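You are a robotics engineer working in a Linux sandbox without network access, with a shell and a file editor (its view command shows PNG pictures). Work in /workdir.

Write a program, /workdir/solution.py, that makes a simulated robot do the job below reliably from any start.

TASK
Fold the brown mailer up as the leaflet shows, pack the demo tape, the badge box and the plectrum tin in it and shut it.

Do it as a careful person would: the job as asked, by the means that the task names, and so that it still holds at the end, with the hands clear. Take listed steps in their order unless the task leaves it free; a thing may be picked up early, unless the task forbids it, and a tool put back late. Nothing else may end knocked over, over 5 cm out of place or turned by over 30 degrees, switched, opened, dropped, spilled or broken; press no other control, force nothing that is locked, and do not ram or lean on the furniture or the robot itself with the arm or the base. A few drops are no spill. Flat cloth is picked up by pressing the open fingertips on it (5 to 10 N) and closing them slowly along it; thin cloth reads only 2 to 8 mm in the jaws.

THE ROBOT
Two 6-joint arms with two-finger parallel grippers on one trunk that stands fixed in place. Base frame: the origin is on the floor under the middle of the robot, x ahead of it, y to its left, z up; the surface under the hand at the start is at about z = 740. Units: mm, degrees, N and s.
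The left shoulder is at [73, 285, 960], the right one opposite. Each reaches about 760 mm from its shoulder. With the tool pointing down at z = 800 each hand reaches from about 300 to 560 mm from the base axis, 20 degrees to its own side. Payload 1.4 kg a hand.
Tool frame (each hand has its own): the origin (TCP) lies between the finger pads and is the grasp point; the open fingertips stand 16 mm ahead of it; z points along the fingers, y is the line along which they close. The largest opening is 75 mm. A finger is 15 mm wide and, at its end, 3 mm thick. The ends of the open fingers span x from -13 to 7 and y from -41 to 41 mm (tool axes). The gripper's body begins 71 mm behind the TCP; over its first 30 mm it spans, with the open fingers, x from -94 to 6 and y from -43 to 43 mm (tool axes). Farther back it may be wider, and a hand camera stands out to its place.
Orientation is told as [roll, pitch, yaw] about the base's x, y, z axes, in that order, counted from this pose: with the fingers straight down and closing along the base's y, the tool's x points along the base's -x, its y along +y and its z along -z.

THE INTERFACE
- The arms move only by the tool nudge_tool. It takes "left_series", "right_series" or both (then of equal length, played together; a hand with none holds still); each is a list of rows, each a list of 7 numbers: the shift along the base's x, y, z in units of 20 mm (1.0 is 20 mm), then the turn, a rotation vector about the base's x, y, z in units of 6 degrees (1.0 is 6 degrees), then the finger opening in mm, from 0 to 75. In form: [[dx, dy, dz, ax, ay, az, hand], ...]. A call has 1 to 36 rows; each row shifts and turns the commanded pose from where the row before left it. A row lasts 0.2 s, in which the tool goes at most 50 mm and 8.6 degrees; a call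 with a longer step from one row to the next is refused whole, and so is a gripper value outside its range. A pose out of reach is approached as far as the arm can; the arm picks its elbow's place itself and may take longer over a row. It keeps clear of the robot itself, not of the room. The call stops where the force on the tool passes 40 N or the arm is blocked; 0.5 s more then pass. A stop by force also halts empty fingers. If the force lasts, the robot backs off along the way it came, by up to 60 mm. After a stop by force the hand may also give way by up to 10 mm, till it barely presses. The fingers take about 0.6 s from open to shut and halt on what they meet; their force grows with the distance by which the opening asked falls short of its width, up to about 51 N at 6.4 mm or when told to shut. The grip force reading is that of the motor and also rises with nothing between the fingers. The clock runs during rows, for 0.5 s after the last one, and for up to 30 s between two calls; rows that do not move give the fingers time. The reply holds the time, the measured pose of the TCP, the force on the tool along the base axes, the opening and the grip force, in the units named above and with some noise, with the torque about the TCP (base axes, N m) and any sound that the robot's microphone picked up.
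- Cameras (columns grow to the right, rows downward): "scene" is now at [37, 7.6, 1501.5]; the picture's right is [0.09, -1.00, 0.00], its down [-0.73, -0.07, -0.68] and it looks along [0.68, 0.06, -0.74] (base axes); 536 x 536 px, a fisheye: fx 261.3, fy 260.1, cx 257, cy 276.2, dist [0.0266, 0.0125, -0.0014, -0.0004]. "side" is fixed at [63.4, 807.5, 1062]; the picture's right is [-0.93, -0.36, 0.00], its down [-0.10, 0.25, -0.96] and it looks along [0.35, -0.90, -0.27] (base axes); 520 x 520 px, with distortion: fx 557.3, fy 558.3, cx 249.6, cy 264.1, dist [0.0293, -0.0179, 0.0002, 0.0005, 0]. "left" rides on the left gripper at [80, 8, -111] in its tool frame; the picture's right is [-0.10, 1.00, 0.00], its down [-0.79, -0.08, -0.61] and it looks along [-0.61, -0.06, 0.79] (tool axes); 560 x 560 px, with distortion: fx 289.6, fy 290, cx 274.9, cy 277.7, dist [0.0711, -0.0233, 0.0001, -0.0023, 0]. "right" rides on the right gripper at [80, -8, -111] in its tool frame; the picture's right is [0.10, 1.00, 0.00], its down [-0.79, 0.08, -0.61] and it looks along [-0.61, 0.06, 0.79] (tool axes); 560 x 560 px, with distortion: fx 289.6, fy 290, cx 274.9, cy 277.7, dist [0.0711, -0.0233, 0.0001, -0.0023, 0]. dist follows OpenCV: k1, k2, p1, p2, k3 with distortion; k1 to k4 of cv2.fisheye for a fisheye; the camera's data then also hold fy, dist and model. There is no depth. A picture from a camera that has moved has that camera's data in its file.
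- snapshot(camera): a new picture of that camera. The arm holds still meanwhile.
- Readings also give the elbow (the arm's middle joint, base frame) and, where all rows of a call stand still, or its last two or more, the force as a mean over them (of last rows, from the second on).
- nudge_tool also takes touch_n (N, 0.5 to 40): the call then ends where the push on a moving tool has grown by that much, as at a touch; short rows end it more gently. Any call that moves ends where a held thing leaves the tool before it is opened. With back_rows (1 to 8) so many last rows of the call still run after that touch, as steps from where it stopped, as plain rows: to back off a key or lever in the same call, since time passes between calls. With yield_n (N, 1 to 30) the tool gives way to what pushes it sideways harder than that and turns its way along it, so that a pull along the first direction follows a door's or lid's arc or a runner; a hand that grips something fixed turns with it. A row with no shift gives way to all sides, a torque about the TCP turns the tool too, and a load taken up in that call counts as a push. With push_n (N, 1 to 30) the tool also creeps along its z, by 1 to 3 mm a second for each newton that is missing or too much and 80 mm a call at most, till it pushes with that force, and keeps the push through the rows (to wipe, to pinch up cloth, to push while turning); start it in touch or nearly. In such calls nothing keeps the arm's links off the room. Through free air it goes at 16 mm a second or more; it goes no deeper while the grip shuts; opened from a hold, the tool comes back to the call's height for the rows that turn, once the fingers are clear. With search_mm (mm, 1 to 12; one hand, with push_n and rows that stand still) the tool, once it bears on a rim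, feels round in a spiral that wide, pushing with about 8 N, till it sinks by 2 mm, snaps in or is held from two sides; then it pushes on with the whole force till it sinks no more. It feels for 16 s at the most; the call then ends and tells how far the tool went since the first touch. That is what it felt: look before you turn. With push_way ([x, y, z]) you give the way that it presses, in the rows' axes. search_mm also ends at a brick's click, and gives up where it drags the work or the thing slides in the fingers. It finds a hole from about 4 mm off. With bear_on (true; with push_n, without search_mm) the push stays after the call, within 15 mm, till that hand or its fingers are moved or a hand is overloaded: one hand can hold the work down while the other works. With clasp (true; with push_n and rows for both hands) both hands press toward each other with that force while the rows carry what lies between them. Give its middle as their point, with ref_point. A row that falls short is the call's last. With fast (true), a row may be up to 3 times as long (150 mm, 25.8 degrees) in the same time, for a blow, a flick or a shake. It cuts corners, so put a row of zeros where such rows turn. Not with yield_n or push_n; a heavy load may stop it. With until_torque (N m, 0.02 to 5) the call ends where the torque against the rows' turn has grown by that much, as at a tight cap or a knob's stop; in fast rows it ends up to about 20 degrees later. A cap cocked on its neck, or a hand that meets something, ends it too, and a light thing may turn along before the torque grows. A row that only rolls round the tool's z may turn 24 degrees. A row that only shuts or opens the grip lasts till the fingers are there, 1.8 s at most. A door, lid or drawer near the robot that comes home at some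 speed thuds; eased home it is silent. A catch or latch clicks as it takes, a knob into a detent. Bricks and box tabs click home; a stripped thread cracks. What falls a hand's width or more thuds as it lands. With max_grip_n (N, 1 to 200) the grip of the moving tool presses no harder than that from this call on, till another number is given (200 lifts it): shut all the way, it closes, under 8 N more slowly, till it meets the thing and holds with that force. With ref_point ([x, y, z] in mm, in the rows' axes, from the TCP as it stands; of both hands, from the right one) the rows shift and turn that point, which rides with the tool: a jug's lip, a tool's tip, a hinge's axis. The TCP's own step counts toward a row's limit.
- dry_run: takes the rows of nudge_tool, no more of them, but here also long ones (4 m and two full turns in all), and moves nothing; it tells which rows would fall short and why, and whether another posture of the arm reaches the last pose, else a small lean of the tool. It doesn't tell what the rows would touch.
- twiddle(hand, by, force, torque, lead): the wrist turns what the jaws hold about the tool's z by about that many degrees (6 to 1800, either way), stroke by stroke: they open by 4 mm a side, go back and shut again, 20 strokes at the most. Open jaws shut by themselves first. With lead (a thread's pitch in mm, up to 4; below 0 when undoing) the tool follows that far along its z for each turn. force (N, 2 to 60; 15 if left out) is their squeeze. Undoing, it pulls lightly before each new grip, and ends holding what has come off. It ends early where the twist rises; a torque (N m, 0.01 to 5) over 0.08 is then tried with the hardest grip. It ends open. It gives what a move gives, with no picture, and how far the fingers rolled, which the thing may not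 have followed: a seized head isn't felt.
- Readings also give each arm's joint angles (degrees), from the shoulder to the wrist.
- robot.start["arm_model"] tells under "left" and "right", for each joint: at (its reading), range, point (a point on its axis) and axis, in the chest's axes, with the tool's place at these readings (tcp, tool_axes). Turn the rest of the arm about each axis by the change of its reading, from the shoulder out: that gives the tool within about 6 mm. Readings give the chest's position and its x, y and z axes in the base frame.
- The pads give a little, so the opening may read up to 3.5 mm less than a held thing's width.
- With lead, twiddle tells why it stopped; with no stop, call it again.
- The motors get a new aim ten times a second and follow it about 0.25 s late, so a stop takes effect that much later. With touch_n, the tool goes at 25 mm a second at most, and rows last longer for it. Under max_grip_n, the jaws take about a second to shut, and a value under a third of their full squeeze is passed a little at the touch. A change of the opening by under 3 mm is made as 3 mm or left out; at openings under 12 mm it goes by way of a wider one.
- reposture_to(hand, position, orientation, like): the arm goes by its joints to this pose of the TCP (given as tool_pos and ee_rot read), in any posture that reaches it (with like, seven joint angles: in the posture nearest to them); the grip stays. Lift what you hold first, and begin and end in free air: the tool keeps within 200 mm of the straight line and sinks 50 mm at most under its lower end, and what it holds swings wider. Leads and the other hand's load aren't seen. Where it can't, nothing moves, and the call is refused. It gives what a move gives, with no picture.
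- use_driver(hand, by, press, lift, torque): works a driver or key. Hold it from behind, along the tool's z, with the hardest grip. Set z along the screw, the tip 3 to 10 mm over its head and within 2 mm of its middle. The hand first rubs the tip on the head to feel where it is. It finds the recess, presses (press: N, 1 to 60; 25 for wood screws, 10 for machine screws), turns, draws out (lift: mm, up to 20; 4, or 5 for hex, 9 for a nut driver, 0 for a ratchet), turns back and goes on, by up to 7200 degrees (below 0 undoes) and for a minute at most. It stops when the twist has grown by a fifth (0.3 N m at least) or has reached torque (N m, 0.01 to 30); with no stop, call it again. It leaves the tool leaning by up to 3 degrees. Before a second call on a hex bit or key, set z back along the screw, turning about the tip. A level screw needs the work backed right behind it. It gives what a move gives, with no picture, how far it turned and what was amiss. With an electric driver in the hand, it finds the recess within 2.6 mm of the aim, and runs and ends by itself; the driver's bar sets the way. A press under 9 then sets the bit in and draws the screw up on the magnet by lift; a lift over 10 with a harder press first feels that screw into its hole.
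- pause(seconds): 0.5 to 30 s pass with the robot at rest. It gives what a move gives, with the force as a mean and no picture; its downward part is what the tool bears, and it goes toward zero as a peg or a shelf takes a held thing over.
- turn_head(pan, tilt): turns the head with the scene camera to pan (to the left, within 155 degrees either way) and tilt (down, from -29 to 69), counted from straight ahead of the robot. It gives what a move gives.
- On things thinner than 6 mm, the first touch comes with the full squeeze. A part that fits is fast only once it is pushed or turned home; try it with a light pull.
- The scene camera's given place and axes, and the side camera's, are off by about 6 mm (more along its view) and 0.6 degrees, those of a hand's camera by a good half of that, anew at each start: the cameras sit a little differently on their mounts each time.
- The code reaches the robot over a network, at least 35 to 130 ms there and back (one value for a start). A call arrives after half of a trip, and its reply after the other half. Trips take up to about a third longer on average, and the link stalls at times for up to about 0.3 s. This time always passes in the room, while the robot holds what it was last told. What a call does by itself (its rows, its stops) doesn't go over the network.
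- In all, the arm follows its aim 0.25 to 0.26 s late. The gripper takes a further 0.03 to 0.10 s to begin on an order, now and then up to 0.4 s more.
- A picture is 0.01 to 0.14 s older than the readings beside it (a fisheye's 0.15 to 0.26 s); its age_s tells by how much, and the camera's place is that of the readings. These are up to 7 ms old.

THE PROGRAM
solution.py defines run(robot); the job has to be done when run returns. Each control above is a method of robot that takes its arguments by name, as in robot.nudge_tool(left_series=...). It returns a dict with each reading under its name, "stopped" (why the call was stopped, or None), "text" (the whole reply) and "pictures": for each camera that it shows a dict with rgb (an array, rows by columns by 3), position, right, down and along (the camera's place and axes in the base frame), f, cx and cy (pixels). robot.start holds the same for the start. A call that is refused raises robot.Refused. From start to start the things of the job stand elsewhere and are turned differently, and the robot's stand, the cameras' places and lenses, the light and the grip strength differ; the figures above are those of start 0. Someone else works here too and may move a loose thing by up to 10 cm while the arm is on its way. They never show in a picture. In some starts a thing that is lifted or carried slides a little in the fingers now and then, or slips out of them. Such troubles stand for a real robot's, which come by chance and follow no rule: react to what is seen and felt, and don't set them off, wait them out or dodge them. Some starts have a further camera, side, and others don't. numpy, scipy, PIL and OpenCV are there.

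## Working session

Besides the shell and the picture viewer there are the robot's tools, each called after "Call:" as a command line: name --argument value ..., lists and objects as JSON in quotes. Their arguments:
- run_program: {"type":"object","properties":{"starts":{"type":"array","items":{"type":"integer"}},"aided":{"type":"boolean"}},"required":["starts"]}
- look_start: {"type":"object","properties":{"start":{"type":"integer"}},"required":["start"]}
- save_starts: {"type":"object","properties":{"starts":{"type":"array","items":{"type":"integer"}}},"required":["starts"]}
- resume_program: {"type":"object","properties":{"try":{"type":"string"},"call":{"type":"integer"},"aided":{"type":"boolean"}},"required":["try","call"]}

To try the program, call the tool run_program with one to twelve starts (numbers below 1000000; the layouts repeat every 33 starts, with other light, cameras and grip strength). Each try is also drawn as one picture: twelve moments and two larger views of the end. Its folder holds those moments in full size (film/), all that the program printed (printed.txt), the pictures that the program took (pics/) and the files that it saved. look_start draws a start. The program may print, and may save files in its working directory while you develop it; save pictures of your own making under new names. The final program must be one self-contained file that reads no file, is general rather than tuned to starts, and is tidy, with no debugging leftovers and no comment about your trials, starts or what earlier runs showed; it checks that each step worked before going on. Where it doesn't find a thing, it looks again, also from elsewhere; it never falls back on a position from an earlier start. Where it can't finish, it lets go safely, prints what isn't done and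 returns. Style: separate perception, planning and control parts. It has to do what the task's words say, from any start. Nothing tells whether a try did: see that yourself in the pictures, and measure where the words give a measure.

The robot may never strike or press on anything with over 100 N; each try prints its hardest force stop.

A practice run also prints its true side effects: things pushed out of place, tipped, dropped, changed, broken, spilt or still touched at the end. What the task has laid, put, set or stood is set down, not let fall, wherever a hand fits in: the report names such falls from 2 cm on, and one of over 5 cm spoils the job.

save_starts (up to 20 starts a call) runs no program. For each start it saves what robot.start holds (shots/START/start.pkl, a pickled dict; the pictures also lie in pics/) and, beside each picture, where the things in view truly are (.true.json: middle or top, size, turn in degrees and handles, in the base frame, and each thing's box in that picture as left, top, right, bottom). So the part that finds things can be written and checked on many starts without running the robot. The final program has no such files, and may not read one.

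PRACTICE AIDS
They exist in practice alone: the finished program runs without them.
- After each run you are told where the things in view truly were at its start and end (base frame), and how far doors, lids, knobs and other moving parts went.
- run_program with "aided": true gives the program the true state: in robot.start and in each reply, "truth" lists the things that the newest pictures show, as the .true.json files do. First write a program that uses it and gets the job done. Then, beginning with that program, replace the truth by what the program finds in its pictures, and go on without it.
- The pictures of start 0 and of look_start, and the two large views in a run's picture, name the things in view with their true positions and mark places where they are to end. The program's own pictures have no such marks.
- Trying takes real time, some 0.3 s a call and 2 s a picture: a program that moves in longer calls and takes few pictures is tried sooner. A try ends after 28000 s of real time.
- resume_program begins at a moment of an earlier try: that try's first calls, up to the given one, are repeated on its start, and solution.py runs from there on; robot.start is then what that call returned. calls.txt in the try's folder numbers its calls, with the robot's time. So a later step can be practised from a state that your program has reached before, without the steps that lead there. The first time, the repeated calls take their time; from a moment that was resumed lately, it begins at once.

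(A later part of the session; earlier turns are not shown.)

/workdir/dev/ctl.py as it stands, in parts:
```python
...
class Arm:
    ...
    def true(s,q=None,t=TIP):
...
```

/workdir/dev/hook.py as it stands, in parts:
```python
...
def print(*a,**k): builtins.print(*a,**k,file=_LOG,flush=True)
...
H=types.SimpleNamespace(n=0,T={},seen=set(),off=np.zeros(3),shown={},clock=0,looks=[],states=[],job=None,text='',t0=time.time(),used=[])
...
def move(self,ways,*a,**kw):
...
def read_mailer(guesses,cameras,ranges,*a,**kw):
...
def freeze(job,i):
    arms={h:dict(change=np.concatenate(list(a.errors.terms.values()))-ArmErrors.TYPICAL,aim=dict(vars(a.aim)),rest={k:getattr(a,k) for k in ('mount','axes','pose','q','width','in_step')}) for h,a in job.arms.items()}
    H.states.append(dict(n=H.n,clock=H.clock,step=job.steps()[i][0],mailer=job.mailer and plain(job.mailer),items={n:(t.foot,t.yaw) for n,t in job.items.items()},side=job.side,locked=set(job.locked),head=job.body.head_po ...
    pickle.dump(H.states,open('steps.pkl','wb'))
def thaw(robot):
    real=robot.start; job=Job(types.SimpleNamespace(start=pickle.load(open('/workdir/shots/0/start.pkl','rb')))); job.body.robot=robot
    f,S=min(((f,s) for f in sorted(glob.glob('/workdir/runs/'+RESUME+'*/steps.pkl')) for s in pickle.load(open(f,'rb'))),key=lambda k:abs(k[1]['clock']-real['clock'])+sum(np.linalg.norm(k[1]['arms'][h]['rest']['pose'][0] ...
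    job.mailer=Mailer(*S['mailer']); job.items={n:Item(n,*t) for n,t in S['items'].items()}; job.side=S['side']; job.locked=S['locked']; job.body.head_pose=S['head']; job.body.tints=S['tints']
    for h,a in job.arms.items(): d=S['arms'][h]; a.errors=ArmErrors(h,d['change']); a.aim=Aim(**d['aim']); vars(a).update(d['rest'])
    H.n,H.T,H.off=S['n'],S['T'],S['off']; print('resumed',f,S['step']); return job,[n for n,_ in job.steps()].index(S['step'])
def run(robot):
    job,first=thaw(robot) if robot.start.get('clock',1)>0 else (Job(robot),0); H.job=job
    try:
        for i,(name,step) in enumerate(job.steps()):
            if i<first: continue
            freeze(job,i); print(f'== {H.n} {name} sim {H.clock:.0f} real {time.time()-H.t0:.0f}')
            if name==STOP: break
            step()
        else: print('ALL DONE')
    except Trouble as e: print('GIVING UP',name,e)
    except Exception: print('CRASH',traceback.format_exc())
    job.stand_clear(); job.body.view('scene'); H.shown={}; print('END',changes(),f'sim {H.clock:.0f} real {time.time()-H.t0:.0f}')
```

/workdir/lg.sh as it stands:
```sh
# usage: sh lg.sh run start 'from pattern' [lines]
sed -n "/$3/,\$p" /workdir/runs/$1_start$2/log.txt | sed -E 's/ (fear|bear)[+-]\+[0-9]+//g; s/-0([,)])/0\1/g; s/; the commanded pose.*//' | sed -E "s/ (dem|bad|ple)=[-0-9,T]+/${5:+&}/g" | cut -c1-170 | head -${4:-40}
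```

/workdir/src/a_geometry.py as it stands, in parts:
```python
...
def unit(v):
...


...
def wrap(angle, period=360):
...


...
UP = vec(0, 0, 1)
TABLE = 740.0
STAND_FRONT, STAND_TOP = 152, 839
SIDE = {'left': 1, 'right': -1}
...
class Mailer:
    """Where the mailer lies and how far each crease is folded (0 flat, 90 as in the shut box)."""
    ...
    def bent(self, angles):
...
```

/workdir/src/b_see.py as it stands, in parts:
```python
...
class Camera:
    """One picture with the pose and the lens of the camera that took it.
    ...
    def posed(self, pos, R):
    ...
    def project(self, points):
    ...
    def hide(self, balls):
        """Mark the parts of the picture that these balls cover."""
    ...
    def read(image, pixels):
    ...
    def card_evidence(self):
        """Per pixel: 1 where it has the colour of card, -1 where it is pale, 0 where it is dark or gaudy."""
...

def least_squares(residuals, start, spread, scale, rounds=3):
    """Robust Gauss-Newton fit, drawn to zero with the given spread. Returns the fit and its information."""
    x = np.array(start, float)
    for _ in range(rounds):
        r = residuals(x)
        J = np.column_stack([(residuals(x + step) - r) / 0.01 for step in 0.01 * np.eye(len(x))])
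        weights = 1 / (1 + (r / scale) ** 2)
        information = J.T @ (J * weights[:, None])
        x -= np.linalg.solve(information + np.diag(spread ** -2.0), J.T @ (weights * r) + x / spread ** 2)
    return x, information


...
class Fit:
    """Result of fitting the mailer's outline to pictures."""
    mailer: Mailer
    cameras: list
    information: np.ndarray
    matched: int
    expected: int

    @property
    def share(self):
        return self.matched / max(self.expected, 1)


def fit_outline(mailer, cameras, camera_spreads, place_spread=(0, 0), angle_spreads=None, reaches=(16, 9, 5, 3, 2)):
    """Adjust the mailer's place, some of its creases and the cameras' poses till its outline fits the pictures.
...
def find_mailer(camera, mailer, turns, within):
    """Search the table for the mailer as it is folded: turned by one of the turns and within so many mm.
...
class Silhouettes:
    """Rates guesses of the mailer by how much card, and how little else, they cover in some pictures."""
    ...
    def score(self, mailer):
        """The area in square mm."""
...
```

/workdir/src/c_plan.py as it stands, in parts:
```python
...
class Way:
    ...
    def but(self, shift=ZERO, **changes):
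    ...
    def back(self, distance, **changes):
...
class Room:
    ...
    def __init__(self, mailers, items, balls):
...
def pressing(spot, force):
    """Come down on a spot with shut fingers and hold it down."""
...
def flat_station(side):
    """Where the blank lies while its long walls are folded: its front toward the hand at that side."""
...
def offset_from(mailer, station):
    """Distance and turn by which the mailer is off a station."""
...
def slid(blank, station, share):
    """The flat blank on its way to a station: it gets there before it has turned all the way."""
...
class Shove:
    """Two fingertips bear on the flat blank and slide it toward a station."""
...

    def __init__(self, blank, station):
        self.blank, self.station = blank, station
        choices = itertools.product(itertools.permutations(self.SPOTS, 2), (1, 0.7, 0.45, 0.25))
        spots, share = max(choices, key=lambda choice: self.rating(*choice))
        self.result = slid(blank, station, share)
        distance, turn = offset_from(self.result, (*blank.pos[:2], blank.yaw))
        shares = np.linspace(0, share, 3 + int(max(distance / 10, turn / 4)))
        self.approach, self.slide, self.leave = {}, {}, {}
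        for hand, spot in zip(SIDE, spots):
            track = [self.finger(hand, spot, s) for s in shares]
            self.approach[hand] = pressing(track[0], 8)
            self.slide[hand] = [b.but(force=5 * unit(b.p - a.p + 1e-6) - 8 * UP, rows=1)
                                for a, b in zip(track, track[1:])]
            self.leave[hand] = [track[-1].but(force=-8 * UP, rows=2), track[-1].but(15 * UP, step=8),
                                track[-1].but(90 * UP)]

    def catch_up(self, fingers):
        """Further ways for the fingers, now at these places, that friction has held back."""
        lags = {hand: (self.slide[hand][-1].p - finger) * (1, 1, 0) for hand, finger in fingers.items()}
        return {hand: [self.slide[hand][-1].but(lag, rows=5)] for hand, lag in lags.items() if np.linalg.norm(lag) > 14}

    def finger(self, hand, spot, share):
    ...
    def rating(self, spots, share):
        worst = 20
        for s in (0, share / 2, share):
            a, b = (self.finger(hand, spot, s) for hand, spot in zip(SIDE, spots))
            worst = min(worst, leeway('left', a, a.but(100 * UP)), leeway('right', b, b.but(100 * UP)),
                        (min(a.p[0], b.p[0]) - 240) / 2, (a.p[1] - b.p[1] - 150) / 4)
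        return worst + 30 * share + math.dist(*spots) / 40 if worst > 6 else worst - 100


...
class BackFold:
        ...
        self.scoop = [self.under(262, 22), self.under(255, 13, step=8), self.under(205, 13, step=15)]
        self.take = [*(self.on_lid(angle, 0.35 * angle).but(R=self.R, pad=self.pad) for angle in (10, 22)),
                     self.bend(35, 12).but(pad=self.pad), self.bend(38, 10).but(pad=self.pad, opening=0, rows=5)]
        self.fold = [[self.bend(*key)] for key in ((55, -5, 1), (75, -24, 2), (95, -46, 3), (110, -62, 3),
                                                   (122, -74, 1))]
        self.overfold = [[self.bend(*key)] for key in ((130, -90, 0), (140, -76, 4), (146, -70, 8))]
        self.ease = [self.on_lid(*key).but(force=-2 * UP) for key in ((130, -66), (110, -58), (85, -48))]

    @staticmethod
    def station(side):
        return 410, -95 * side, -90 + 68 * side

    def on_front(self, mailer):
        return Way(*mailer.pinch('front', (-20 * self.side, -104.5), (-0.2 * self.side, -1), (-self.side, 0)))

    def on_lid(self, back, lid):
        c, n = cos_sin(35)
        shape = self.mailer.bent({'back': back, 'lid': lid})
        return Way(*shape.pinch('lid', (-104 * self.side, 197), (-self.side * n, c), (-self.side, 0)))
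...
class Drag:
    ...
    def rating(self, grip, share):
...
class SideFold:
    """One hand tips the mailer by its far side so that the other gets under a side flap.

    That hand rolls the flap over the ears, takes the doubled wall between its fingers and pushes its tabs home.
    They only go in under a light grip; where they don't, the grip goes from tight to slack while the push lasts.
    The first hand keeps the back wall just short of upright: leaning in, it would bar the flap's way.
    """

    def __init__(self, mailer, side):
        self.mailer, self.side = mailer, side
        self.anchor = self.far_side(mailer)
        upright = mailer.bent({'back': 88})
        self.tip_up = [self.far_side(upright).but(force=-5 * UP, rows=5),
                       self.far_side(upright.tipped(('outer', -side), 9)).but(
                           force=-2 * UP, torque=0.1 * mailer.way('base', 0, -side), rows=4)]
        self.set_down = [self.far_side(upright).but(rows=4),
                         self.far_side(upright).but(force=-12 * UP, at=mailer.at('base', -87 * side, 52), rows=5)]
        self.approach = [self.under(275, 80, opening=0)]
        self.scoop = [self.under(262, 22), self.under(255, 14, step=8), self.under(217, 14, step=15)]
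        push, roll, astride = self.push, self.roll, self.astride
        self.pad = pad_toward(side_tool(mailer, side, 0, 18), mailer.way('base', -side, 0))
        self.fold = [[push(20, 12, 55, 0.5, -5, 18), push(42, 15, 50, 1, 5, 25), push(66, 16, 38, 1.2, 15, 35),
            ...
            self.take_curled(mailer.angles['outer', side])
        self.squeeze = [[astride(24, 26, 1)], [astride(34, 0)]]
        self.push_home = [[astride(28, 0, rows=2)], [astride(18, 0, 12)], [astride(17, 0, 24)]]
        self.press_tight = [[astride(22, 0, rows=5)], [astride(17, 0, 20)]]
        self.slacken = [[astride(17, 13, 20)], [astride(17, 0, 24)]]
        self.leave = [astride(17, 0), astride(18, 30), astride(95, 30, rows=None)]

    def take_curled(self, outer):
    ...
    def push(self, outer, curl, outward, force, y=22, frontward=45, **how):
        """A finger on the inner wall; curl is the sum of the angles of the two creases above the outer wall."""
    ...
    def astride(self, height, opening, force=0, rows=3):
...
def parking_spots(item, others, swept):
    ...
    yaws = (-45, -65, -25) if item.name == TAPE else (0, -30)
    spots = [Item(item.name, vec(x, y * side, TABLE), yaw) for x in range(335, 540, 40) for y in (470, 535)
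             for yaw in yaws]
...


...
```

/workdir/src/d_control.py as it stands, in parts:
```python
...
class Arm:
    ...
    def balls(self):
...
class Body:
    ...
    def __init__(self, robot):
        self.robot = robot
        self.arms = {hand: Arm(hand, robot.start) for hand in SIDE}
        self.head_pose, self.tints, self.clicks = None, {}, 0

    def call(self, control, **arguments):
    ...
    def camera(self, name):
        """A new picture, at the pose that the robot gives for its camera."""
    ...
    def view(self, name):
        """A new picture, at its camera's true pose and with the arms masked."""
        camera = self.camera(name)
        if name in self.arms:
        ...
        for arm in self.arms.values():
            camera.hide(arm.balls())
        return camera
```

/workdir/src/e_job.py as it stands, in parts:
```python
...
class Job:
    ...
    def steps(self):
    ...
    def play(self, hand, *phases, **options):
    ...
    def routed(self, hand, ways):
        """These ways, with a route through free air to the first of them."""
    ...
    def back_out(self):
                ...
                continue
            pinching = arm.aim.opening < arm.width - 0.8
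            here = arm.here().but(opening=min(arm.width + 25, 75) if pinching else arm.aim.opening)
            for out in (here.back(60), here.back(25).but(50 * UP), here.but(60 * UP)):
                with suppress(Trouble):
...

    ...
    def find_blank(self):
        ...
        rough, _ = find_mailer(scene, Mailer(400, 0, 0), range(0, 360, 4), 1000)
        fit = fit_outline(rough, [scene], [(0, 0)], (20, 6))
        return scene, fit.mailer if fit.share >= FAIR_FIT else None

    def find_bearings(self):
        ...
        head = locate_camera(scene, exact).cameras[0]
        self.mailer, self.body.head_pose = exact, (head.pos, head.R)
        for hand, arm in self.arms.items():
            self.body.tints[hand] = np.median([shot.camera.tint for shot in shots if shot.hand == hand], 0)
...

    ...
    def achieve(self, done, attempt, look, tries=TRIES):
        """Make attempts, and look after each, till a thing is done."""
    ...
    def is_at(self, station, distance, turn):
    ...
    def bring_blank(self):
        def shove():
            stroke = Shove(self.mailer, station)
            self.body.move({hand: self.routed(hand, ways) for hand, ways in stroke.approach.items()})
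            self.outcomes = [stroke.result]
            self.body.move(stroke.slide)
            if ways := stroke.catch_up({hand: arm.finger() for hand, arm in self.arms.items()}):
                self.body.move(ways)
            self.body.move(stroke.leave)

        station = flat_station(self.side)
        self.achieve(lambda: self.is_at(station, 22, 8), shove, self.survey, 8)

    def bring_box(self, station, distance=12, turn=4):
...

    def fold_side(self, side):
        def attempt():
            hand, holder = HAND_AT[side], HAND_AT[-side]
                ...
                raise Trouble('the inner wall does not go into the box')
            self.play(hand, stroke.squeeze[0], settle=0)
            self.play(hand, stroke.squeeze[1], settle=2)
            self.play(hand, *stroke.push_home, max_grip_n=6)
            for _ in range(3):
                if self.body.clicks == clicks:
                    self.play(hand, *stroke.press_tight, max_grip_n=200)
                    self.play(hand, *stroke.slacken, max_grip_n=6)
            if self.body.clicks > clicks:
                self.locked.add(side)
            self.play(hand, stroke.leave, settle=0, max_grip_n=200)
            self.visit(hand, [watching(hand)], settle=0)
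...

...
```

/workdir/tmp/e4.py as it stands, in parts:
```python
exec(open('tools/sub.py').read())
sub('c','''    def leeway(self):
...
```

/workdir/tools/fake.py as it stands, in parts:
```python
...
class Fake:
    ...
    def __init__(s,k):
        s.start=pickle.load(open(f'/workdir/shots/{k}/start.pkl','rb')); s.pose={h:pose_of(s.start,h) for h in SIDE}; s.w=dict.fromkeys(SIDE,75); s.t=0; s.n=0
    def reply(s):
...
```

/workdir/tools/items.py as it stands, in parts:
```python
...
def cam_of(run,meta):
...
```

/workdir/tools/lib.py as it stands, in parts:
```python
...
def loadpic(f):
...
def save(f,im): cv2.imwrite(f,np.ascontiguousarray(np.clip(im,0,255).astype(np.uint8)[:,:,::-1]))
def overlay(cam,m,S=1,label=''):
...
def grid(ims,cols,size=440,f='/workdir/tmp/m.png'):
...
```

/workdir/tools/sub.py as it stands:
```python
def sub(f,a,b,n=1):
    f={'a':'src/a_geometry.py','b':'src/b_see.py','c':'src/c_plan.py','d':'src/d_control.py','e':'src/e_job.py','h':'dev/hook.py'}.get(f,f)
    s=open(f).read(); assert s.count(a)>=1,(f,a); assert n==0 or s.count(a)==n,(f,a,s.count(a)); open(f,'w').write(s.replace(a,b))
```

View /workdir/tmp/m.png

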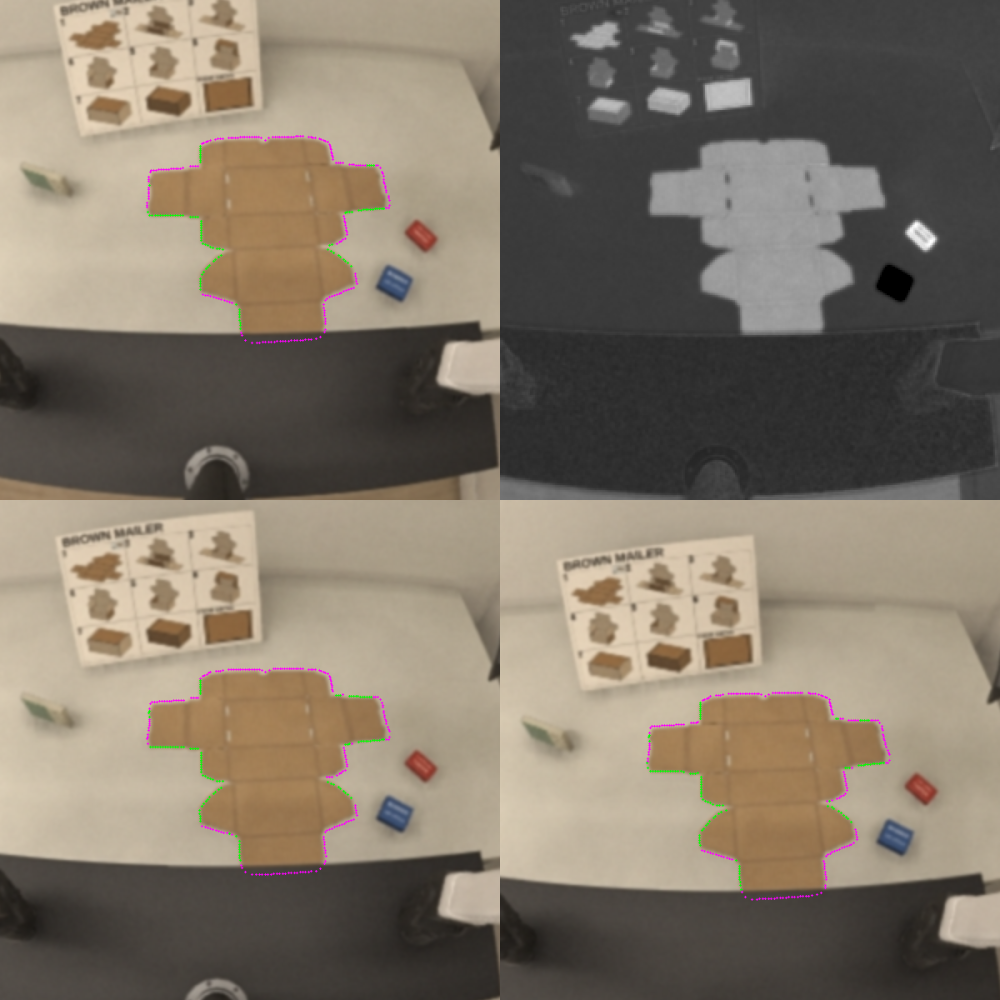

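```bash
cd /workdir; cat > tmp/t.py <<'E'
exec(open('/workdir/tools/lib.py').read())
seen=set()
for d in sorted(glob.glob('/workdir/runs/0[789]*_start*'))[::-1]:
    k=int(d.split('start')[1])
    if k in seen or not glob.glob(d+'/pics/003_scene.png'): continue
    seen.add(k); t=[t for t in json.load(open(glob.glob(f'/workdir/shots/{k}/pics/*scene.true.json')[0])) if t['name']=='brown mailer'][0] if isinstance(json.load(open(glob.glob(f'/workdir/shots/{k}/pics/*scene.true.json')[0])),list) else [t for t in json.load(open(glob.glob(f'/workdir/shots/{k}/pics/*scene.true.json')[0]))['things'] if t['name']=='brown mailer'][0]
    c=Camera(loadpic(d+'/pics/003_scene.png')); rough,s=find_mailer(c,Mailer(400,0,0),range(0,360,4),1000); out=[]
    for sp in ((0,0),(6,0.1),(8,0.6)):
        fit=fit_outline(rough,[c],[sp],(30,6)); out.append(f"{fit.share:.2f} {np.round(fit.mailer.pos[:2]-t['centre'][:2])} {np.round(fit.cameras[0].pos-c.pos)}")
    print(k,' | '.join(out))
E
python3 tmp/t.py; cat > tmp/t2.py <<'E'
exec(open('/workdir/tools/items.py').read().split("if __name__")[0])
run='094_start19'; ims=[]
for L in pickle.load(open(f'/workdir/runs/{run}/looks.pkl','rb')):
    if L['kind']=='survey' and L['cams'][-1]['n'] in (288,):
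        cams=[cam_of(run,m) for m in L['cams']]; G=Mailer(*L['got']); T=Mailer(*L['truth']); print(L['guesses'][0][3][('front ear',-1)],L['ranges'])
        ims+=[overlay(c,G) for c in cams]+[np.dstack([c.card_evidence()*127+128]*3).astype(np.uint8) for c in cams]
        S=Silhouettes(cams,T.pos)
        for a in range(-36,109,12): print(a,[round(Silhouettes([c],T.pos).score(G.bent({('front ear',-1):a,'front':89}))) for c in cams])
grid(ims,3,400)
E
python3 tmp/t2.py; sh lg.sh 094 19 'turn the left ears' 24
```

```text
20 0.34 [-16.   4.] [-0.  0.  0.] | 0.92 [-3.  4.] [-1.  0. 24.] | 0.92 [6. 5.] [-2.  0. 17.]
19 0.83 [-0.  3.] [-0.  0.  0.] | 0.83 [1. 2.] [-0.  0.  2.] | 0.83 [ 3. -3.] [-1.  1. -2.]
17 0.95 [ 6. -8.] [0. 0. 0.] | 0.95 [ 6. -7.] [ 0. -0.  1.] | 0.96 [7. 4.] [ 0. -1.  2.]
15 0.92 [12.  7.] [ 0. -0.  0.] | 0.92 [14.  7.] [-0. -0.  5.] | 0.92 [11.  8.] [ 0. -0.  7.]
13 0.92 [-1. 12.] [-0.  0.  0.] | 0.92 [ 1. 11.] [-0.  0.  3.] | 0.92 [3. 3.] [-0.  1.  5.]
12 1.00 [4. 6.] [ 0. -0.  0.] | 1.00 [7. 6.] [-0. -0.  5.] | 1.00 [6. 7.] [-0. -0.  6.]
10 0.78 [-7.  3.] [-0. -0.  0.] | 0.79 [-4.  3.] [-0. -0.  7.] | 0.79 [-5.  1.] [-0. -0.  8.]
9 0.88 [18. -2.] [ 0. -0. -0.] | 1.00 [13. -4.] [  0.  -0. -10.] | 1.00 [8. 3.] [ 1. -1. -6.]
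7 1.00 [2. 9.] [-0. -0. -0.] | 1.00 [1. 9.] [-0. -0. -0.] | 1.00 [-1. 10.] [ 0. -0.  2.]
6 1.00 [13.  8.] [ 0.  0. -0.] | 1.00 [12.  7.] [ 0.  0. -1.] | 1.00 [7. 5.] [1. 0. 5.]
18 1.00 [-4.  1.] [ 0. -0.  0.] | 1.00 [-3.  1.] [-0. -0.  3.] | 1.00 [-2. -3.] [-0.  0.  3.]
16 0.86 [-14.   6.] [-0. -0.  0.] | 0.97 [-6.  4.] [-0. -0. 14.] | 0.97 [-4.  3.] [-1.  0. 11.]
14 1.00 [ 8. -4.] [ 0.  0. -0.] | 1.00 [ 8. -4.] [ 0.  0. -1.] | 1.00 [ 6. -2.] [ 0. -0.  1.]
8 0.98 [3. 8.] [-0.  0.  0.] | 1.00 [7. 8.] [-0.  0. 10.] | 1.00 [6. 5.] [-0.  0. 11.]
5 0.98 [-1. -6.] [-0. -0.  0.] | 0.98 [ 1. -7.] [-0. -0.  5.] | 0.98 [ 0. -2.] [-0. -1.  8.]
11 0.70 [ 10. -13.] [-0.  0. -0.] | 0.70 [  9. -12.] [-0.  0. -2.] | 0.70 [13. -6.] [-0. -0. -2.]
1 0.84 [-1.  4.] [ 0.  0. -0.] | 0.86 [-2.  4.] [ 0.  0. -2.] | 0.86 [ 1. -4.] [-0.  1. -3.]
0 1.00 [9. 8.] [-0. -0.  0.] | 1.00 [11.  7.] [-0. -0.  6.] | 1.00 [9. 7.] [ 0. -0.  8.]
4 0.89 [ 4. -4.] [-0.  0.  0.] | 0.89 [ 8. -4.] [-0.  0.  6.] | 0.89 [11.  1.] [-1. -0.  5.]
31 0.97 [14. -8.] [ 0. -0. -0.] | 0.99 [11. -7.] [ 0. -0. -4.] | 0.99 [ 8. -4.] [ 0. -1. -2.]
3 0.95 [ 2. -1.] [-0. -0.  0.] | 1.00 [ 6. -1.] [-0. -0. 11.] | 1.00 [ 3. -4.] [-0.  0. 13.]
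89 {('front ear', -1): (-36, 108), ('back ear', -1): (-12, 108)}
-36 [90696, 104091, 117740]
-24 [90506, 103625, 117568]
-12 [90401, 103070, 117273]
0 [90360, 102789, 117025]
12 [90360, 102789, 117127]
24 [90360, 102789, 117127]
36 [90360, 102789, 117127]
48 [90360, 102789, 117127]
60 [90360, 102789, 117127]
72 [90360, 102789, 117127]
84 [90360, 102789, 117127]
96 [90360, 102789, 117127]
108 [90360, 102789, 117127]
== 267 turn the left ears in sim 467 real 1066
268 attempt r(201,-22,2) F(0,-1,4) e(0,-3,0) r(0,0,0) w0.0 top+=0 inner+=0 
269 attempt r(203,-22,0) F(1,-1,17) e(1,-4,-1) r(0,0,0) w0.0  
271 GLANCE 445/572=0.78 0.1s d (-1,-1,1) front+7 fear--8  
272 approach l(-107,-78,51) F(0,1,2) e(0,-2,-3) r(0,0,0) w39.9  
273 take l(-120,-48,44) F(-2,-1,1) e(-4,-5,-5) r(-1,0,0) w2.1 fear-=17 @=364,-8,-90 
274 fold l(-56,-42,44) F(2,1,0) e(1,-5,-5) r(-1,-1,1) w2.1 back=77 top+=-1 inner+=1 fear-=153 @=364,-9,-90 
276 ease l(-83,-22,45) F(2,1,-1) e(0,-3,-4) r(-1,0,0) w2.1 front=90 top+=0 fear-=97 
277 leave l(-83,-21,117) F(0,0,-1) e(-1,-2,-2) r(0,0,0) w30.0 back=76 fear-=88 
278 approach l(-116,81,48) F(1,0,1) e(0,2,-2) r(0,0,0) w39.9 back=59 top+=-1 bear-=-9 wing-=-2 
279 take l(-117,47,48) F(0,1,0) e(0,0,0) r(0,0,0) w2.1 back=90 top+=0 bear-=15 wing-=-1 @=370,-9,-91 
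280 fold l(-59,40,50) F(-1,-3,2) e(-2,0,2) r(0,0,0) w2.1 front=89 outer+=1 top+=-1 bear-=152 @=370,-9,-91 T1 
282 ease l(-84,25,48) F(1,0,2) e(-1,1,0) r(0,0,1) w2.1 outer+=0 bear-=96 @=370,-9,-91 
283 leave l(-85,23,115) F(0,0,0) e(-3,-1,-3) r(0,0,1) w30.0 back=78 bear-=87 
284 lift_off r(202,-22,107) F(0,-2,-1) e(0,0,-2) r(0,0,0) w0.0  
285 pose_both l(-246,-3,234) F(0,1,0) e(-2,0,-4) r(0,0,0) w30.0 r(236,6,237) F(-1,-2,0) e(0,0,-2) r(0,0,0) w0.0  
288 SURVEY 666/901=0.74 0.4s d (-2,-2,0) front+8 fear--124 BAD 
289 attempt r(202,-25,1) F(0,0,2) e(1,-4,0) r(0,0,0) w0.0 inner+=0 
290 attempt r(204,-26,0) F(1,0,17) e(2,-4,-1) r(0,0,0) w0.0 top+=0 
292 GLANCE 446/582=0.77 0.1s d (-1,-2,0) front+8 fear--124  
293 approach l(-112,-72,50) F(-1,1,0) e(0,-2,-4) r(0,0,0) w40.2  
294 take l(-118,-52,45) F(0,-1,0) e(-1,-1,-4) r(0,0,0) w0.0  
Starting over: the left hand has no hold of the front ear.
295 back_out l(-127,-50,106) F(0,0,0) e(0,0,-2) r(0,0,0) w0.0  
```

View /workdir/tmp/m.png

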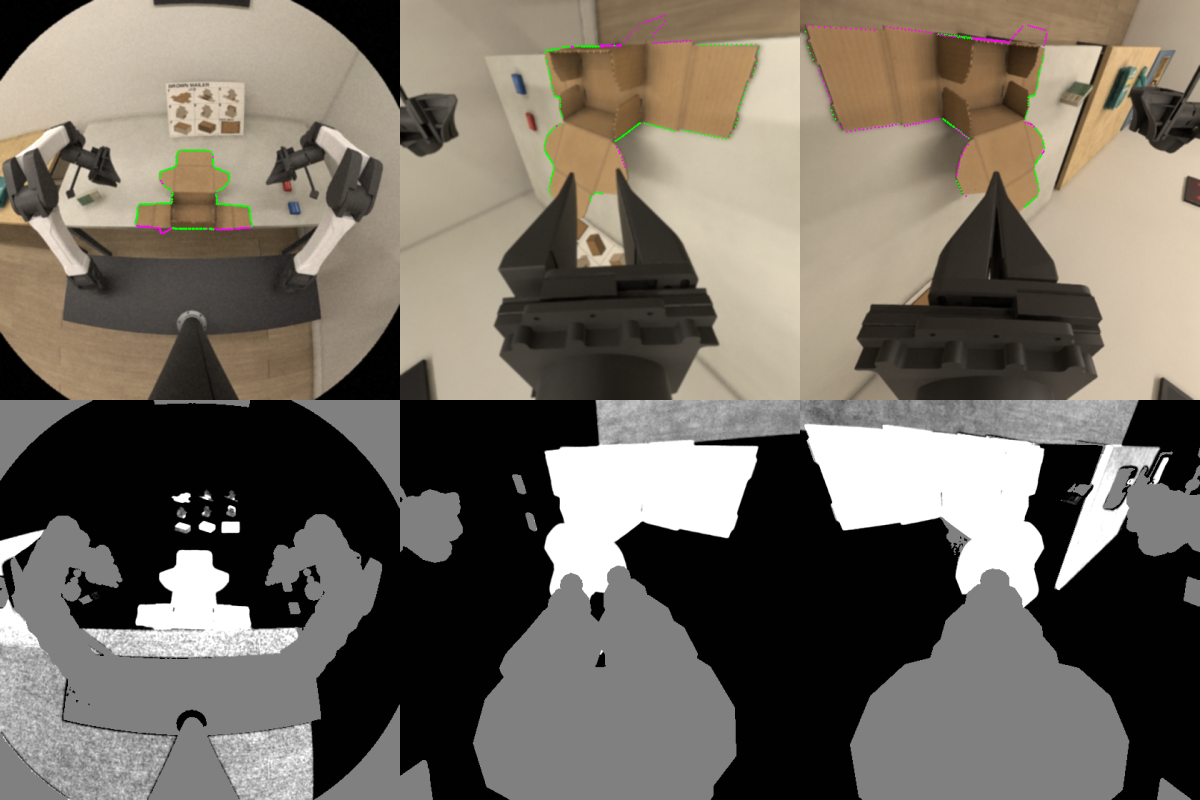

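```bash
cd /workdir; ls shots | tr '\n' ' '; cat > tmp/t.py <<'E'
exec(open('/workdir/tools/lib.py').read())
ims=[]
for k in range(33):
    S=pickle.load(open(f'/workdir/shots/{k}/start.pkl','rb')); c=Camera(S['pictures']['scene'])
    x,y=np.meshgrid(np.arange(760,100,-5),np.arange(750,-750,-5),indexing='ij'); px=c.project(np.stack([x,y,0*x+TABLE],-1))
    im=np.clip(c.read(c.rgb,px)*(200/np.percentile(c.bright,95)),0,255).astype(np.uint8)
    for xx in (300,): im[(760-xx)//5,::3]=(255,0,255)
    for yy in (-570,570): im[::3,(750-yy)//5]=(255,0,255)
    cv2.putText(im,str(k),(2,14),0,.5,(255,0,0),2); ims.append(im)
ims+=[0*ims[0]]*2
save('/workdir/tmp/m.png',np.vstack([np.hstack(ims[k:k+5]) for k in range(0,35,5)]))
E
python3 tmp/t.py
```

```text
0 1 10 11 12 13 14 15 16 17 18 19 2 20 21 22 23 24 25 26 27 28 29 3 30 31 32 4 5 6 7 8 9 
```

View /workdir/tmp/m.png

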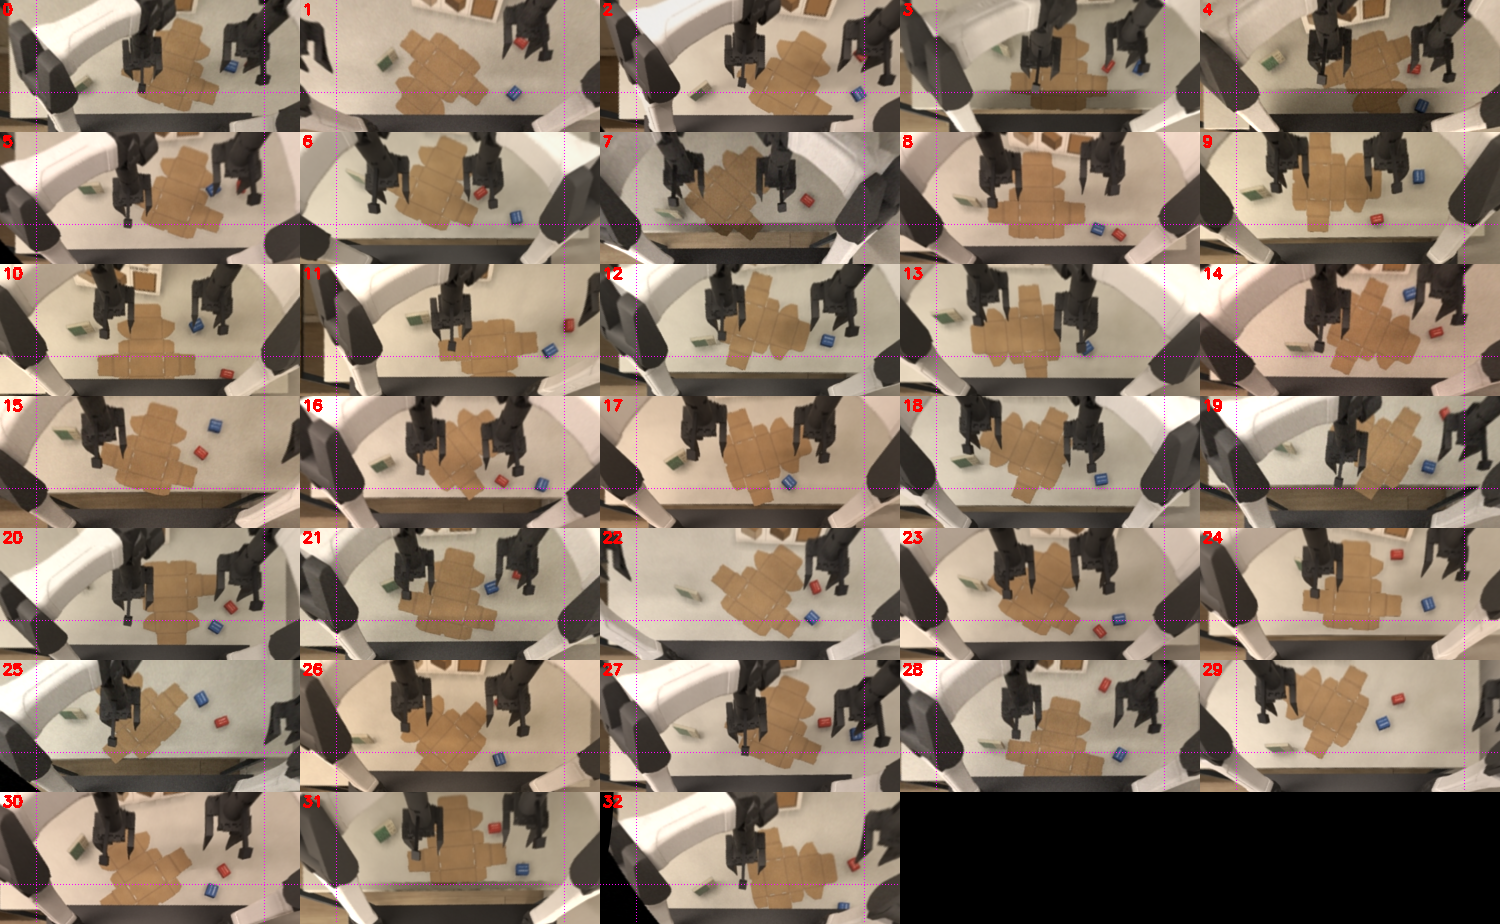

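```bash
cd /workdir; cat > tmp/e.py <<'E'
exec(open('tools/sub.py').read())
# floor
sub('b','''    @staticmethod
    def read(image, pixels):
''','''    def hide_floor(self, edge):
        """Mark the parts of the picture that look past the table's near edge, which lies at this x."""
        square = 50 * np.array([(0, 0, 0), (-1, 0, 0), (-1, 1, 0), (0, 1, 0)])
        for x, y in itertools.product(range(0, 300, 50), range(-700, 700, 50)):
            corners = square + (edge - x, y, TABLE)
            if ((corners - self.pos) @ self.R[:, 2] > 0).all():
                cv2.fillConvexPoly(self.clear, np.round(self.project(corners)).astype(np.int32), 0)

    @staticmethod
    def read(image, pixels):
''')
sub('b','''def least_squares(residuals''','''def near_edge(camera):
    """The x from which on the pale table is seen. Nearer than that there is the floor or the robot's stand."""
    x, y = np.meshgrid(np.arange(STAND_FRONT, 380, 3), np.arange(-450, 450, 10), indexing='ij')
    pale = camera.read(camera.card_evidence(), camera.project(np.stack([x, y, np.full(x.shape, TABLE)], -1))) < -0.5
    return x[pale.mean(1) < 0.2].max(initial=STAND_FRONT) + 3


def least_squares(residuals''')
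sub('d','''        self.head_pose, self.tints, self.clicks = None, {}, 0
''','''        self.head_pose, self.table_edge, self.tints, self.clicks = None, 0, {}, 0
''')
sub('d','''at its camera's true pose and with the arms masked."""''','''at its camera's true pose and with the arms and the floor masked."""''')
sub('d','''            camera.hide(arm.balls())
''','''            camera.hide(arm.balls())
        camera.hide_floor(self.table_edge)
''')
sub('e','''        self.mailer, self.body.head_pose = exact, (head.pos, head.R)
''','''        self.mailer, self.body.head_pose, self.body.table_edge = exact, (head.pos, head.R), near_edge(head)
''')
sub('e',"fit = fit_outline(rough, [scene], [(0, 0)], (20, 6))","fit = fit_outline(rough, [scene], [(8, 0.6)], (30, 6))")
sub('c',"for x in range(335, 540, 40) for y in (470, 535)","for x in range(355, 540, 36) for y in (470, 535)")
# shove
sub('c','''    def __init__(self, blank, station):
        self.blank, self.station = blank, station
        choices = itertools.product(itertools.permutations(self.SPOTS, 2), (1, 0.7, 0.45, 0.25))
        spots, share = max(choices, key=lambda choice: self.rating(*choice))
        self.result = slid(blank, station, share)
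        distance, turn = offset_from(self.result, (*blank.pos[:2], blank.yaw))
        shares = np.linspace(0, share, 3 + int(max(distance / 10, turn / 4)))
        self.approach, self.slide, self.leave = {}, {}, {}
        for hand, spot in zip(SIDE, spots):
            track = [self.finger(hand, spot, s) for s in shares]
            self.approach[hand] = pressing(track[0], 8)
            self.slide[hand] = [b.but(force=5 * unit(b.p - a.p + 1e-6) - 8 * UP, rows=1)
                                for a, b in zip(track, track[1:])]
            self.leave[hand] = [track[-1].but(force=-8 * UP, rows=2), track[-1].but(15 * UP, step=8),
                                track[-1].but(90 * UP)]

    def catch_up(self, fingers):
        """Further ways for the fingers, now at these places, that friction has held back."""
        lags = {hand: (self.slide[hand][-1].p - finger) * (1, 1, 0) for hand, finger in fingers.items()}
        return {hand: [self.slide[hand][-1].but(lag, rows=5)] for hand, lag in lags.items() if np.linalg.norm(lag) > 14}
''','''    def __init__(self, blank, station, table_edge):
        self.blank, self.station, self.nearest = blank, station, max(table_edge, 240)
        choices = itertools.product(itertools.permutations(self.SPOTS, 2), (1, 0.7, 0.45, 0.25))
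        spots, share = max(choices, key=lambda choice: self.rating(*choice))
        distance, turn = offset_from(slid(blank, station, share), (*blank.pos[:2], blank.yaw))
        shares = np.linspace(0, share, 3 + int(max(distance / 10, turn / 4)))
        tracks = {hand: [self.finger(hand, spot, s) for s in shares] for hand, spot in zip(SIDE, spots)}
        self.approach = {hand: pressing(track[0], 8) for hand, track in tracks.items()}
        self.stages = []
        for stage in np.array_split(np.arange(1, len(shares)), 1 + len(shares) // 7):
            ways = {hand: [track[k].but(force=5 * unit(track[k].p - track[k - 1].p + 1e-6) - 8 * UP, rows=1)
                           for k in stage] for hand, track in tracks.items()}
            self.stages.append((ways, slid(blank, station, shares[stage[-1]])))

    @staticmethod
    def catch_up(ways, lags):
        """Further ways for those fingers that friction has held back a little."""
        return {hand: [ways[hand][-1].but(lag, rows=5)] for hand, lag in lags.items() if 14 < np.linalg.norm(lag) < 35}

    @staticmethod
    def leave(here):
        return [here.but(force=-8 * UP, rows=2), here.but(15 * UP, step=8), here.but(90 * UP)]
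''')
sub('c',"(min(a.p[0], b.p[0]) - 240) / 2","(min(a.p[0], b.p[0]) - self.nearest) / 2")
sub('e','''            stroke = Shove(self.mailer, station)
            self.body.move({hand: self.routed(hand, ways) for hand, ways in stroke.approach.items()})
            self.outcomes = [stroke.result]
            self.body.move(stroke.slide)
            if ways := stroke.catch_up({hand: arm.finger() for hand, arm in self.arms.items()}):
                self.body.move(ways)
            self.body.move(stroke.leave)

        station = flat_station(self.side)
        self.achieve(lambda: self.is_at(station, 22, 8), shove, self.survey, 8)
''','''            stroke = Shove(self.mailer, station, self.body.table_edge)
            self.body.move({hand: self.routed(hand, ways) for hand, ways in stroke.approach.items()})
            for ways, result in stroke.stages:
                self.outcomes = [result]
                self.body.move(ways, settle=0)
                lags = {hand: (ways[hand][-1].p - arm.finger()) * (1, 1, 0) for hand, arm in self.arms.items()}
                if max(map(np.linalg.norm, lags.values())) > 45:
                    break
            if further := stroke.catch_up(ways, lags):
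                self.body.move(further)
            self.body.move({hand: stroke.leave(arm.here()) for hand, arm in self.arms.items()})

        station = flat_station(self.side)
        self.achieve(lambda: self.is_at(station, 22, 8), shove, self.survey, 14)
''')
# back out
sub('e','''            pinching = arm.aim.opening < arm.width - 0.8
            here = arm.here().but(opening=min(arm.width + 25, 75) if pinching else arm.aim.opening)
''','''            here = arm.here().but(opening=min(arm.width + 25, 75) if arm.width > 0.8 else 0)
''')
# tabs
sub('c','''    They only go in under a light grip; where they don't, the grip goes from tight to slack while the push lasts.
''','''    A tight grip brings them over their slots, but they only go in once it has eased.
''')
sub('c','''        self.squeeze = [[astride(24, 26, 1)], [astride(34, 0)]]
        self.push_home = [[astride(28, 0, rows=2)], [astride(18, 0, 12)], [astride(17, 0, 24)]]
        self.press_tight = [[astride(22, 0, rows=5)], [astride(17, 0, 20)]]
        self.slacken = [[astride(17, 13, 20)], [astride(17, 0, 24)]]
        self.leave = [astride(17, 0), astride(18, 30), astride(95, 30, rows=None)]
''','''        self.gather, self.squeeze = [astride(24, 26, 1)], [astride(34, 0)]
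        self.leave = [astride(17, 0), astride(18, 30), astride(95, 30, rows=None)]

    def ease(self, opening):
        return [self.astride(28, opening, rows=2)]

    def push_home(self, opening):
        return [self.astride(18, opening, 12)], [self.astride(17, opening, 24)]
''')
sub('e','''            self.play(hand, stroke.squeeze[0], settle=0)
            self.play(hand, stroke.squeeze[1], settle=2)
            self.play(hand, *stroke.push_home, max_grip_n=6)
            for _ in range(3):
                if self.body.clicks == clicks:
                    self.play(hand, *stroke.press_tight, max_grip_n=200)
                    self.play(hand, *stroke.slacken, max_grip_n=6)
            if self.body.clicks > clicks:
                self.locked.add(side)
''','''            self.play(hand, stroke.gather, settle=0)
            if any(self.seat_tabs(hand, stroke, opening) > clicks for opening in (0, 12, 0, 12, 0)):
                self.locked.add(side)
''')
sub('e','''    def fold_side(self, side):
''','''    def seat_tabs(self, hand, stroke, opening):
        """Squeeze a rolled wall, ease the grip toward an opening and push. Returns the count of clicks so far."""
        self.play(hand, stroke.squeeze, settle=2, max_grip_n=200)
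        tight = self.arms[hand].width
        self.play(hand, stroke.ease(opening), max_grip_n=6)
        if self.arms[hand].width > tight + 0.35:
            self.play(hand, *stroke.push_home(opening))
        return self.body.clicks

    def fold_side(self, side):
''')
sub('h',"head=job.body.head_pose,","head=job.body.head_pose,edge=job.body.table_edge,")
sub('h',"job.body.head_pose=S['head'];","job.body.head_pose=S['head']; job.body.table_edge=S.get('edge',0);")
sub('h',"print(f'== {H.n} {name} sim {H.clock:.0f} real {time.time()-H.t0:.0f}')","print(f'== {H.n} {name} sim {H.clock:.0f} real {time.time()-H.t0:.0f}'+f' edge {job.body.table_edge}'*(i==1))")
E
python3 tmp/e.py; cat > tmp/t.py <<'E'
exec(open('/workdir/tools/items.py').read().split("if __name__")[0])
print([(k,int(near_edge(Camera(pickle.load(open(f'/workdir/shots/{k}/start.pkl','rb'))['pictures']['scene'])))) for k in range(33)])
for run in ('094_start19','094_start15'):
  S=pickle.load(open(f'/workdir/runs/{run}/steps.pkl','rb'))[1]; c=Camera(loadpic(f'/workdir/runs/{run}/pics/003_scene.png')).posed(*S['head']); edge=near_edge(c); print('edge',edge)
  for L in pickle.load(open(f'/workdir/runs/{run}/looks.pkl','rb')):
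    if L['kind'] in ('survey','glance') and L['cams'][-1]['n']<290:
        cams=[cam_of(run,m) for m in L['cams']]; gs=[Mailer(*g) for g in L['guesses']]; T=Mailer(*L['truth']); out=[]
        for masked in (0,1):
            t0=time.time()
            if masked: [c.hide_floor(edge) for c in cams]
            t0=time.time()-t0
            fit=read_mailer(gs,cams,L['ranges']); f=fit.mailer
            out.append(f"{fit.matched}/{fit.expected} {np.round(np.r_[(f.pos-T.pos)[:2],wrap(f.yaw-T.yaw)])} {[round(f.angles[k]-T.angles[k]) for k in ('front',*L['ranges'])]}")
        print(L['cams'][-1]['n'],L['kind'],*out,round(t0,2))
E
python3 tmp/t.py; sh lg.sh 094 12 'pack the demo' 26 1
```

```text
[(0, 191), (1, 188), (2, 185), (3, 215), (4, 197), (5, 176), (6, 227), (7, 260), (8, 191), (9, 230), (10, 188), (11, 197), (12, 218), (13, 191), (14, 194), (15, 278), (16, 251), (17, 218), (18, 209), (19, 311), (20, 179), (21, 194), (22, 197), (23, 188), (24, 224), (25, 266), (26, 203), (27, 182), (28, 179), (29, 221), (30, 194), (31, 266), (32, 179)]
edge 314
166 survey 659/760 [-1. -1.  1.] [0] 615/656 [-1. -1.  1.] [0] 0.01
174 survey 559/720 [-3. -1.  0.] [0] 525/541 [-3. -1.  0.] [0] 0.01
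181 survey 512/686 [-3.  0.  1.] [0] 493/512 [-4.  0.  1.] [0] 0.01
186 glance 265/408 [-2.  1.  1.] [0] 261/280 [-2.  1.  1.] [0] 0.01
201 survey 599/785 [-4.  0.  0.] [0, 0, 1, -7] 553/581 [-4.  0.  0.] [0, 0, 1, 14] 0.01
210 glance 81/239 [ 4. -0.  0.] [-2] 79/163 [ 4.  1. -0.] [1] 0.01
228 survey 684/826 [-4. -0.  0.] [1, -1, 0] 641/688 [-4. -0.  0.] [1, -1, 0] 0.01
237 survey 674/844 [-3.  1.  0.] [0] 636/708 [-3.  1.  0.] [0] 0.01
246 survey 610/887 [-2. -1.  0.] [1] 563/768 [-2. -1.  0.] [0] 0.01
250 glance 419/581 [-2. -0.  0.] [1] 385/510 [-2. -0.  0.] [2] 0.01
267 survey 658/892 [-2. -1.  1.] [8, 1, 5] 660/834 [-2. -1.  1.] [-1, 4, 5] 0.01
271 glance 445/572 [-1. -1.  1.] [7] 435/526 [-1. -1.  1.] [8] 0.01
288 survey 666/901 [-2. -2.  0.] [8, -124, 3] 692/878 [-2. -2.  0.] [8, 1, 3] 0.01
edge 263
164 survey 771/819 [ 0. -0.  0.] [0] 761/787 [-0. -0.  0.] [0] 0.01
171 survey 641/743 [-1.  1. -0.] [0] 631/657 [-1.  1. -0.] [0] 0.01
179 survey 575/697 [-0. -1.  0.] [0] 571/590 [-0. -1.  0.] [0] 0.01
187 survey 570/691 [-1. -0.  0.] [0] 567/584 [-1. -0.  0.] [0] 0.01
192 glance 266/411 [-2. -2.  0.] [0] 266/310 [-2. -2.  0.] [0] 0.01
213 survey 661/773 [-1. -1.  1.] [1, 1, -4, 0] 633/645 [-1. -1.  1.] [0, 0, 3, 0] 0.01
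222 glance 101/229 [3. 1. 1.] [0] 97/182 [3. 1. 1.] [0] 0.01
240 survey 717/814 [-1. -0.  0.] [1, -1, 1] 707/758 [-2. -0.  0.] [1, -1, 1] 0.01
249 survey 731/869 [-0.  0.  0.] [1] 726/832 [-1.  0.  0.] [1] 0.01
258 survey 748/838 [-1. -0. -0.] [1] 748/838 [-1. -0. -0.] [1] 0.01
262 glance 507/589 [-0.  0. -0.] [3] 507/589 [-0.  0. -0.] [3] 0.01
279 survey 831/913 [-0.  1. -0.] [-1, -2, 1] 831/913 [-0.  1. -0.] [-1, -2, 1] 0.01
283 glance 545/567 [-0. -0. -0.] [0] 545/567 [-0. -0. -0.] [0] 0.01
== 335 pack the demo tape sim 656 real 1598
336 looks l(-462,-133,119) F(-1,1,0) e(1,1,2) r(0,0,0) w75.0  
337 ITEM demo tape left (0,-3,-3) 
338 looks l(-460,-111,81) F(0,-1,0) e(3,-2,-1) r(-1,0,0) w75.0  
339 ITEM demo tape left none 
Starting over: the demo tape is not where it was.
343 SURVEY 790/846=0.93 0.2s d (1,0,0)  
344 look r(37,-29,193) F(2,-2,-2) e(-2,1,3) r(0,0,1) w50.1  
345 INBOX demo tape False (-469,-85,34) 45 0 
346 look r(237,-39,243) F(1,1,0) e(-2,1,4) r(0,0,0) w50.1  
347 pose_both l(-399,-91,360) F(0,1,0) e(2,-2,1) r(0,0,0) w75.0 r(396,-87,368) F(0,1,1) e(-3,2,9) r(1,-1,1) w50.1  
348 ITEM demo tape scene (-2,4,1) 
349 looks l(-461,-135,117) F(1,0,0) e(1,-1,1) r(-1,0,0) w75.0  
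350 ITEM demo tape left (-2,-1,-1) 
351 looks l(-463,-111,82) F(-2,-1,1) e(0,-1,1) r(0,0,0) w75.0  
352 ITEM demo tape left none 
Starting over: the demo tape is not where it was.
356 SURVEY 782/834=0.94 0.2s d (1,0,0)  
357 look r(38,-28,194) F(1,-2,0) e(-2,1,4) r(0,0,0) w50.1  
358 INBOX demo tape False (-469,-85,34) 45 0 
359 look r(237,-38,243) F(0,1,0) e(-2,2,4) r(1,0,0) w50.1  
360 pose_both l(-402,-92,360) F(0,1,0) e(-1,-2,1) r(0,0,0) w75.0 r(397,-86,367) F(1,1,1) e(-2,3,9) r(1,0,0) w50.1  
361 ITEM demo tape scene (-2,4,2) 
362 looks l(-461,-134,117) F(0,0,1) e(1,0,0) r(-1,0,0) w75.0  
363 ITEM demo tape left (-1,-1,-7) 
364 looks l(-465,-111,82) F(1,0,2) e(1,-2,1) r(0,0,0) w75.0  
```

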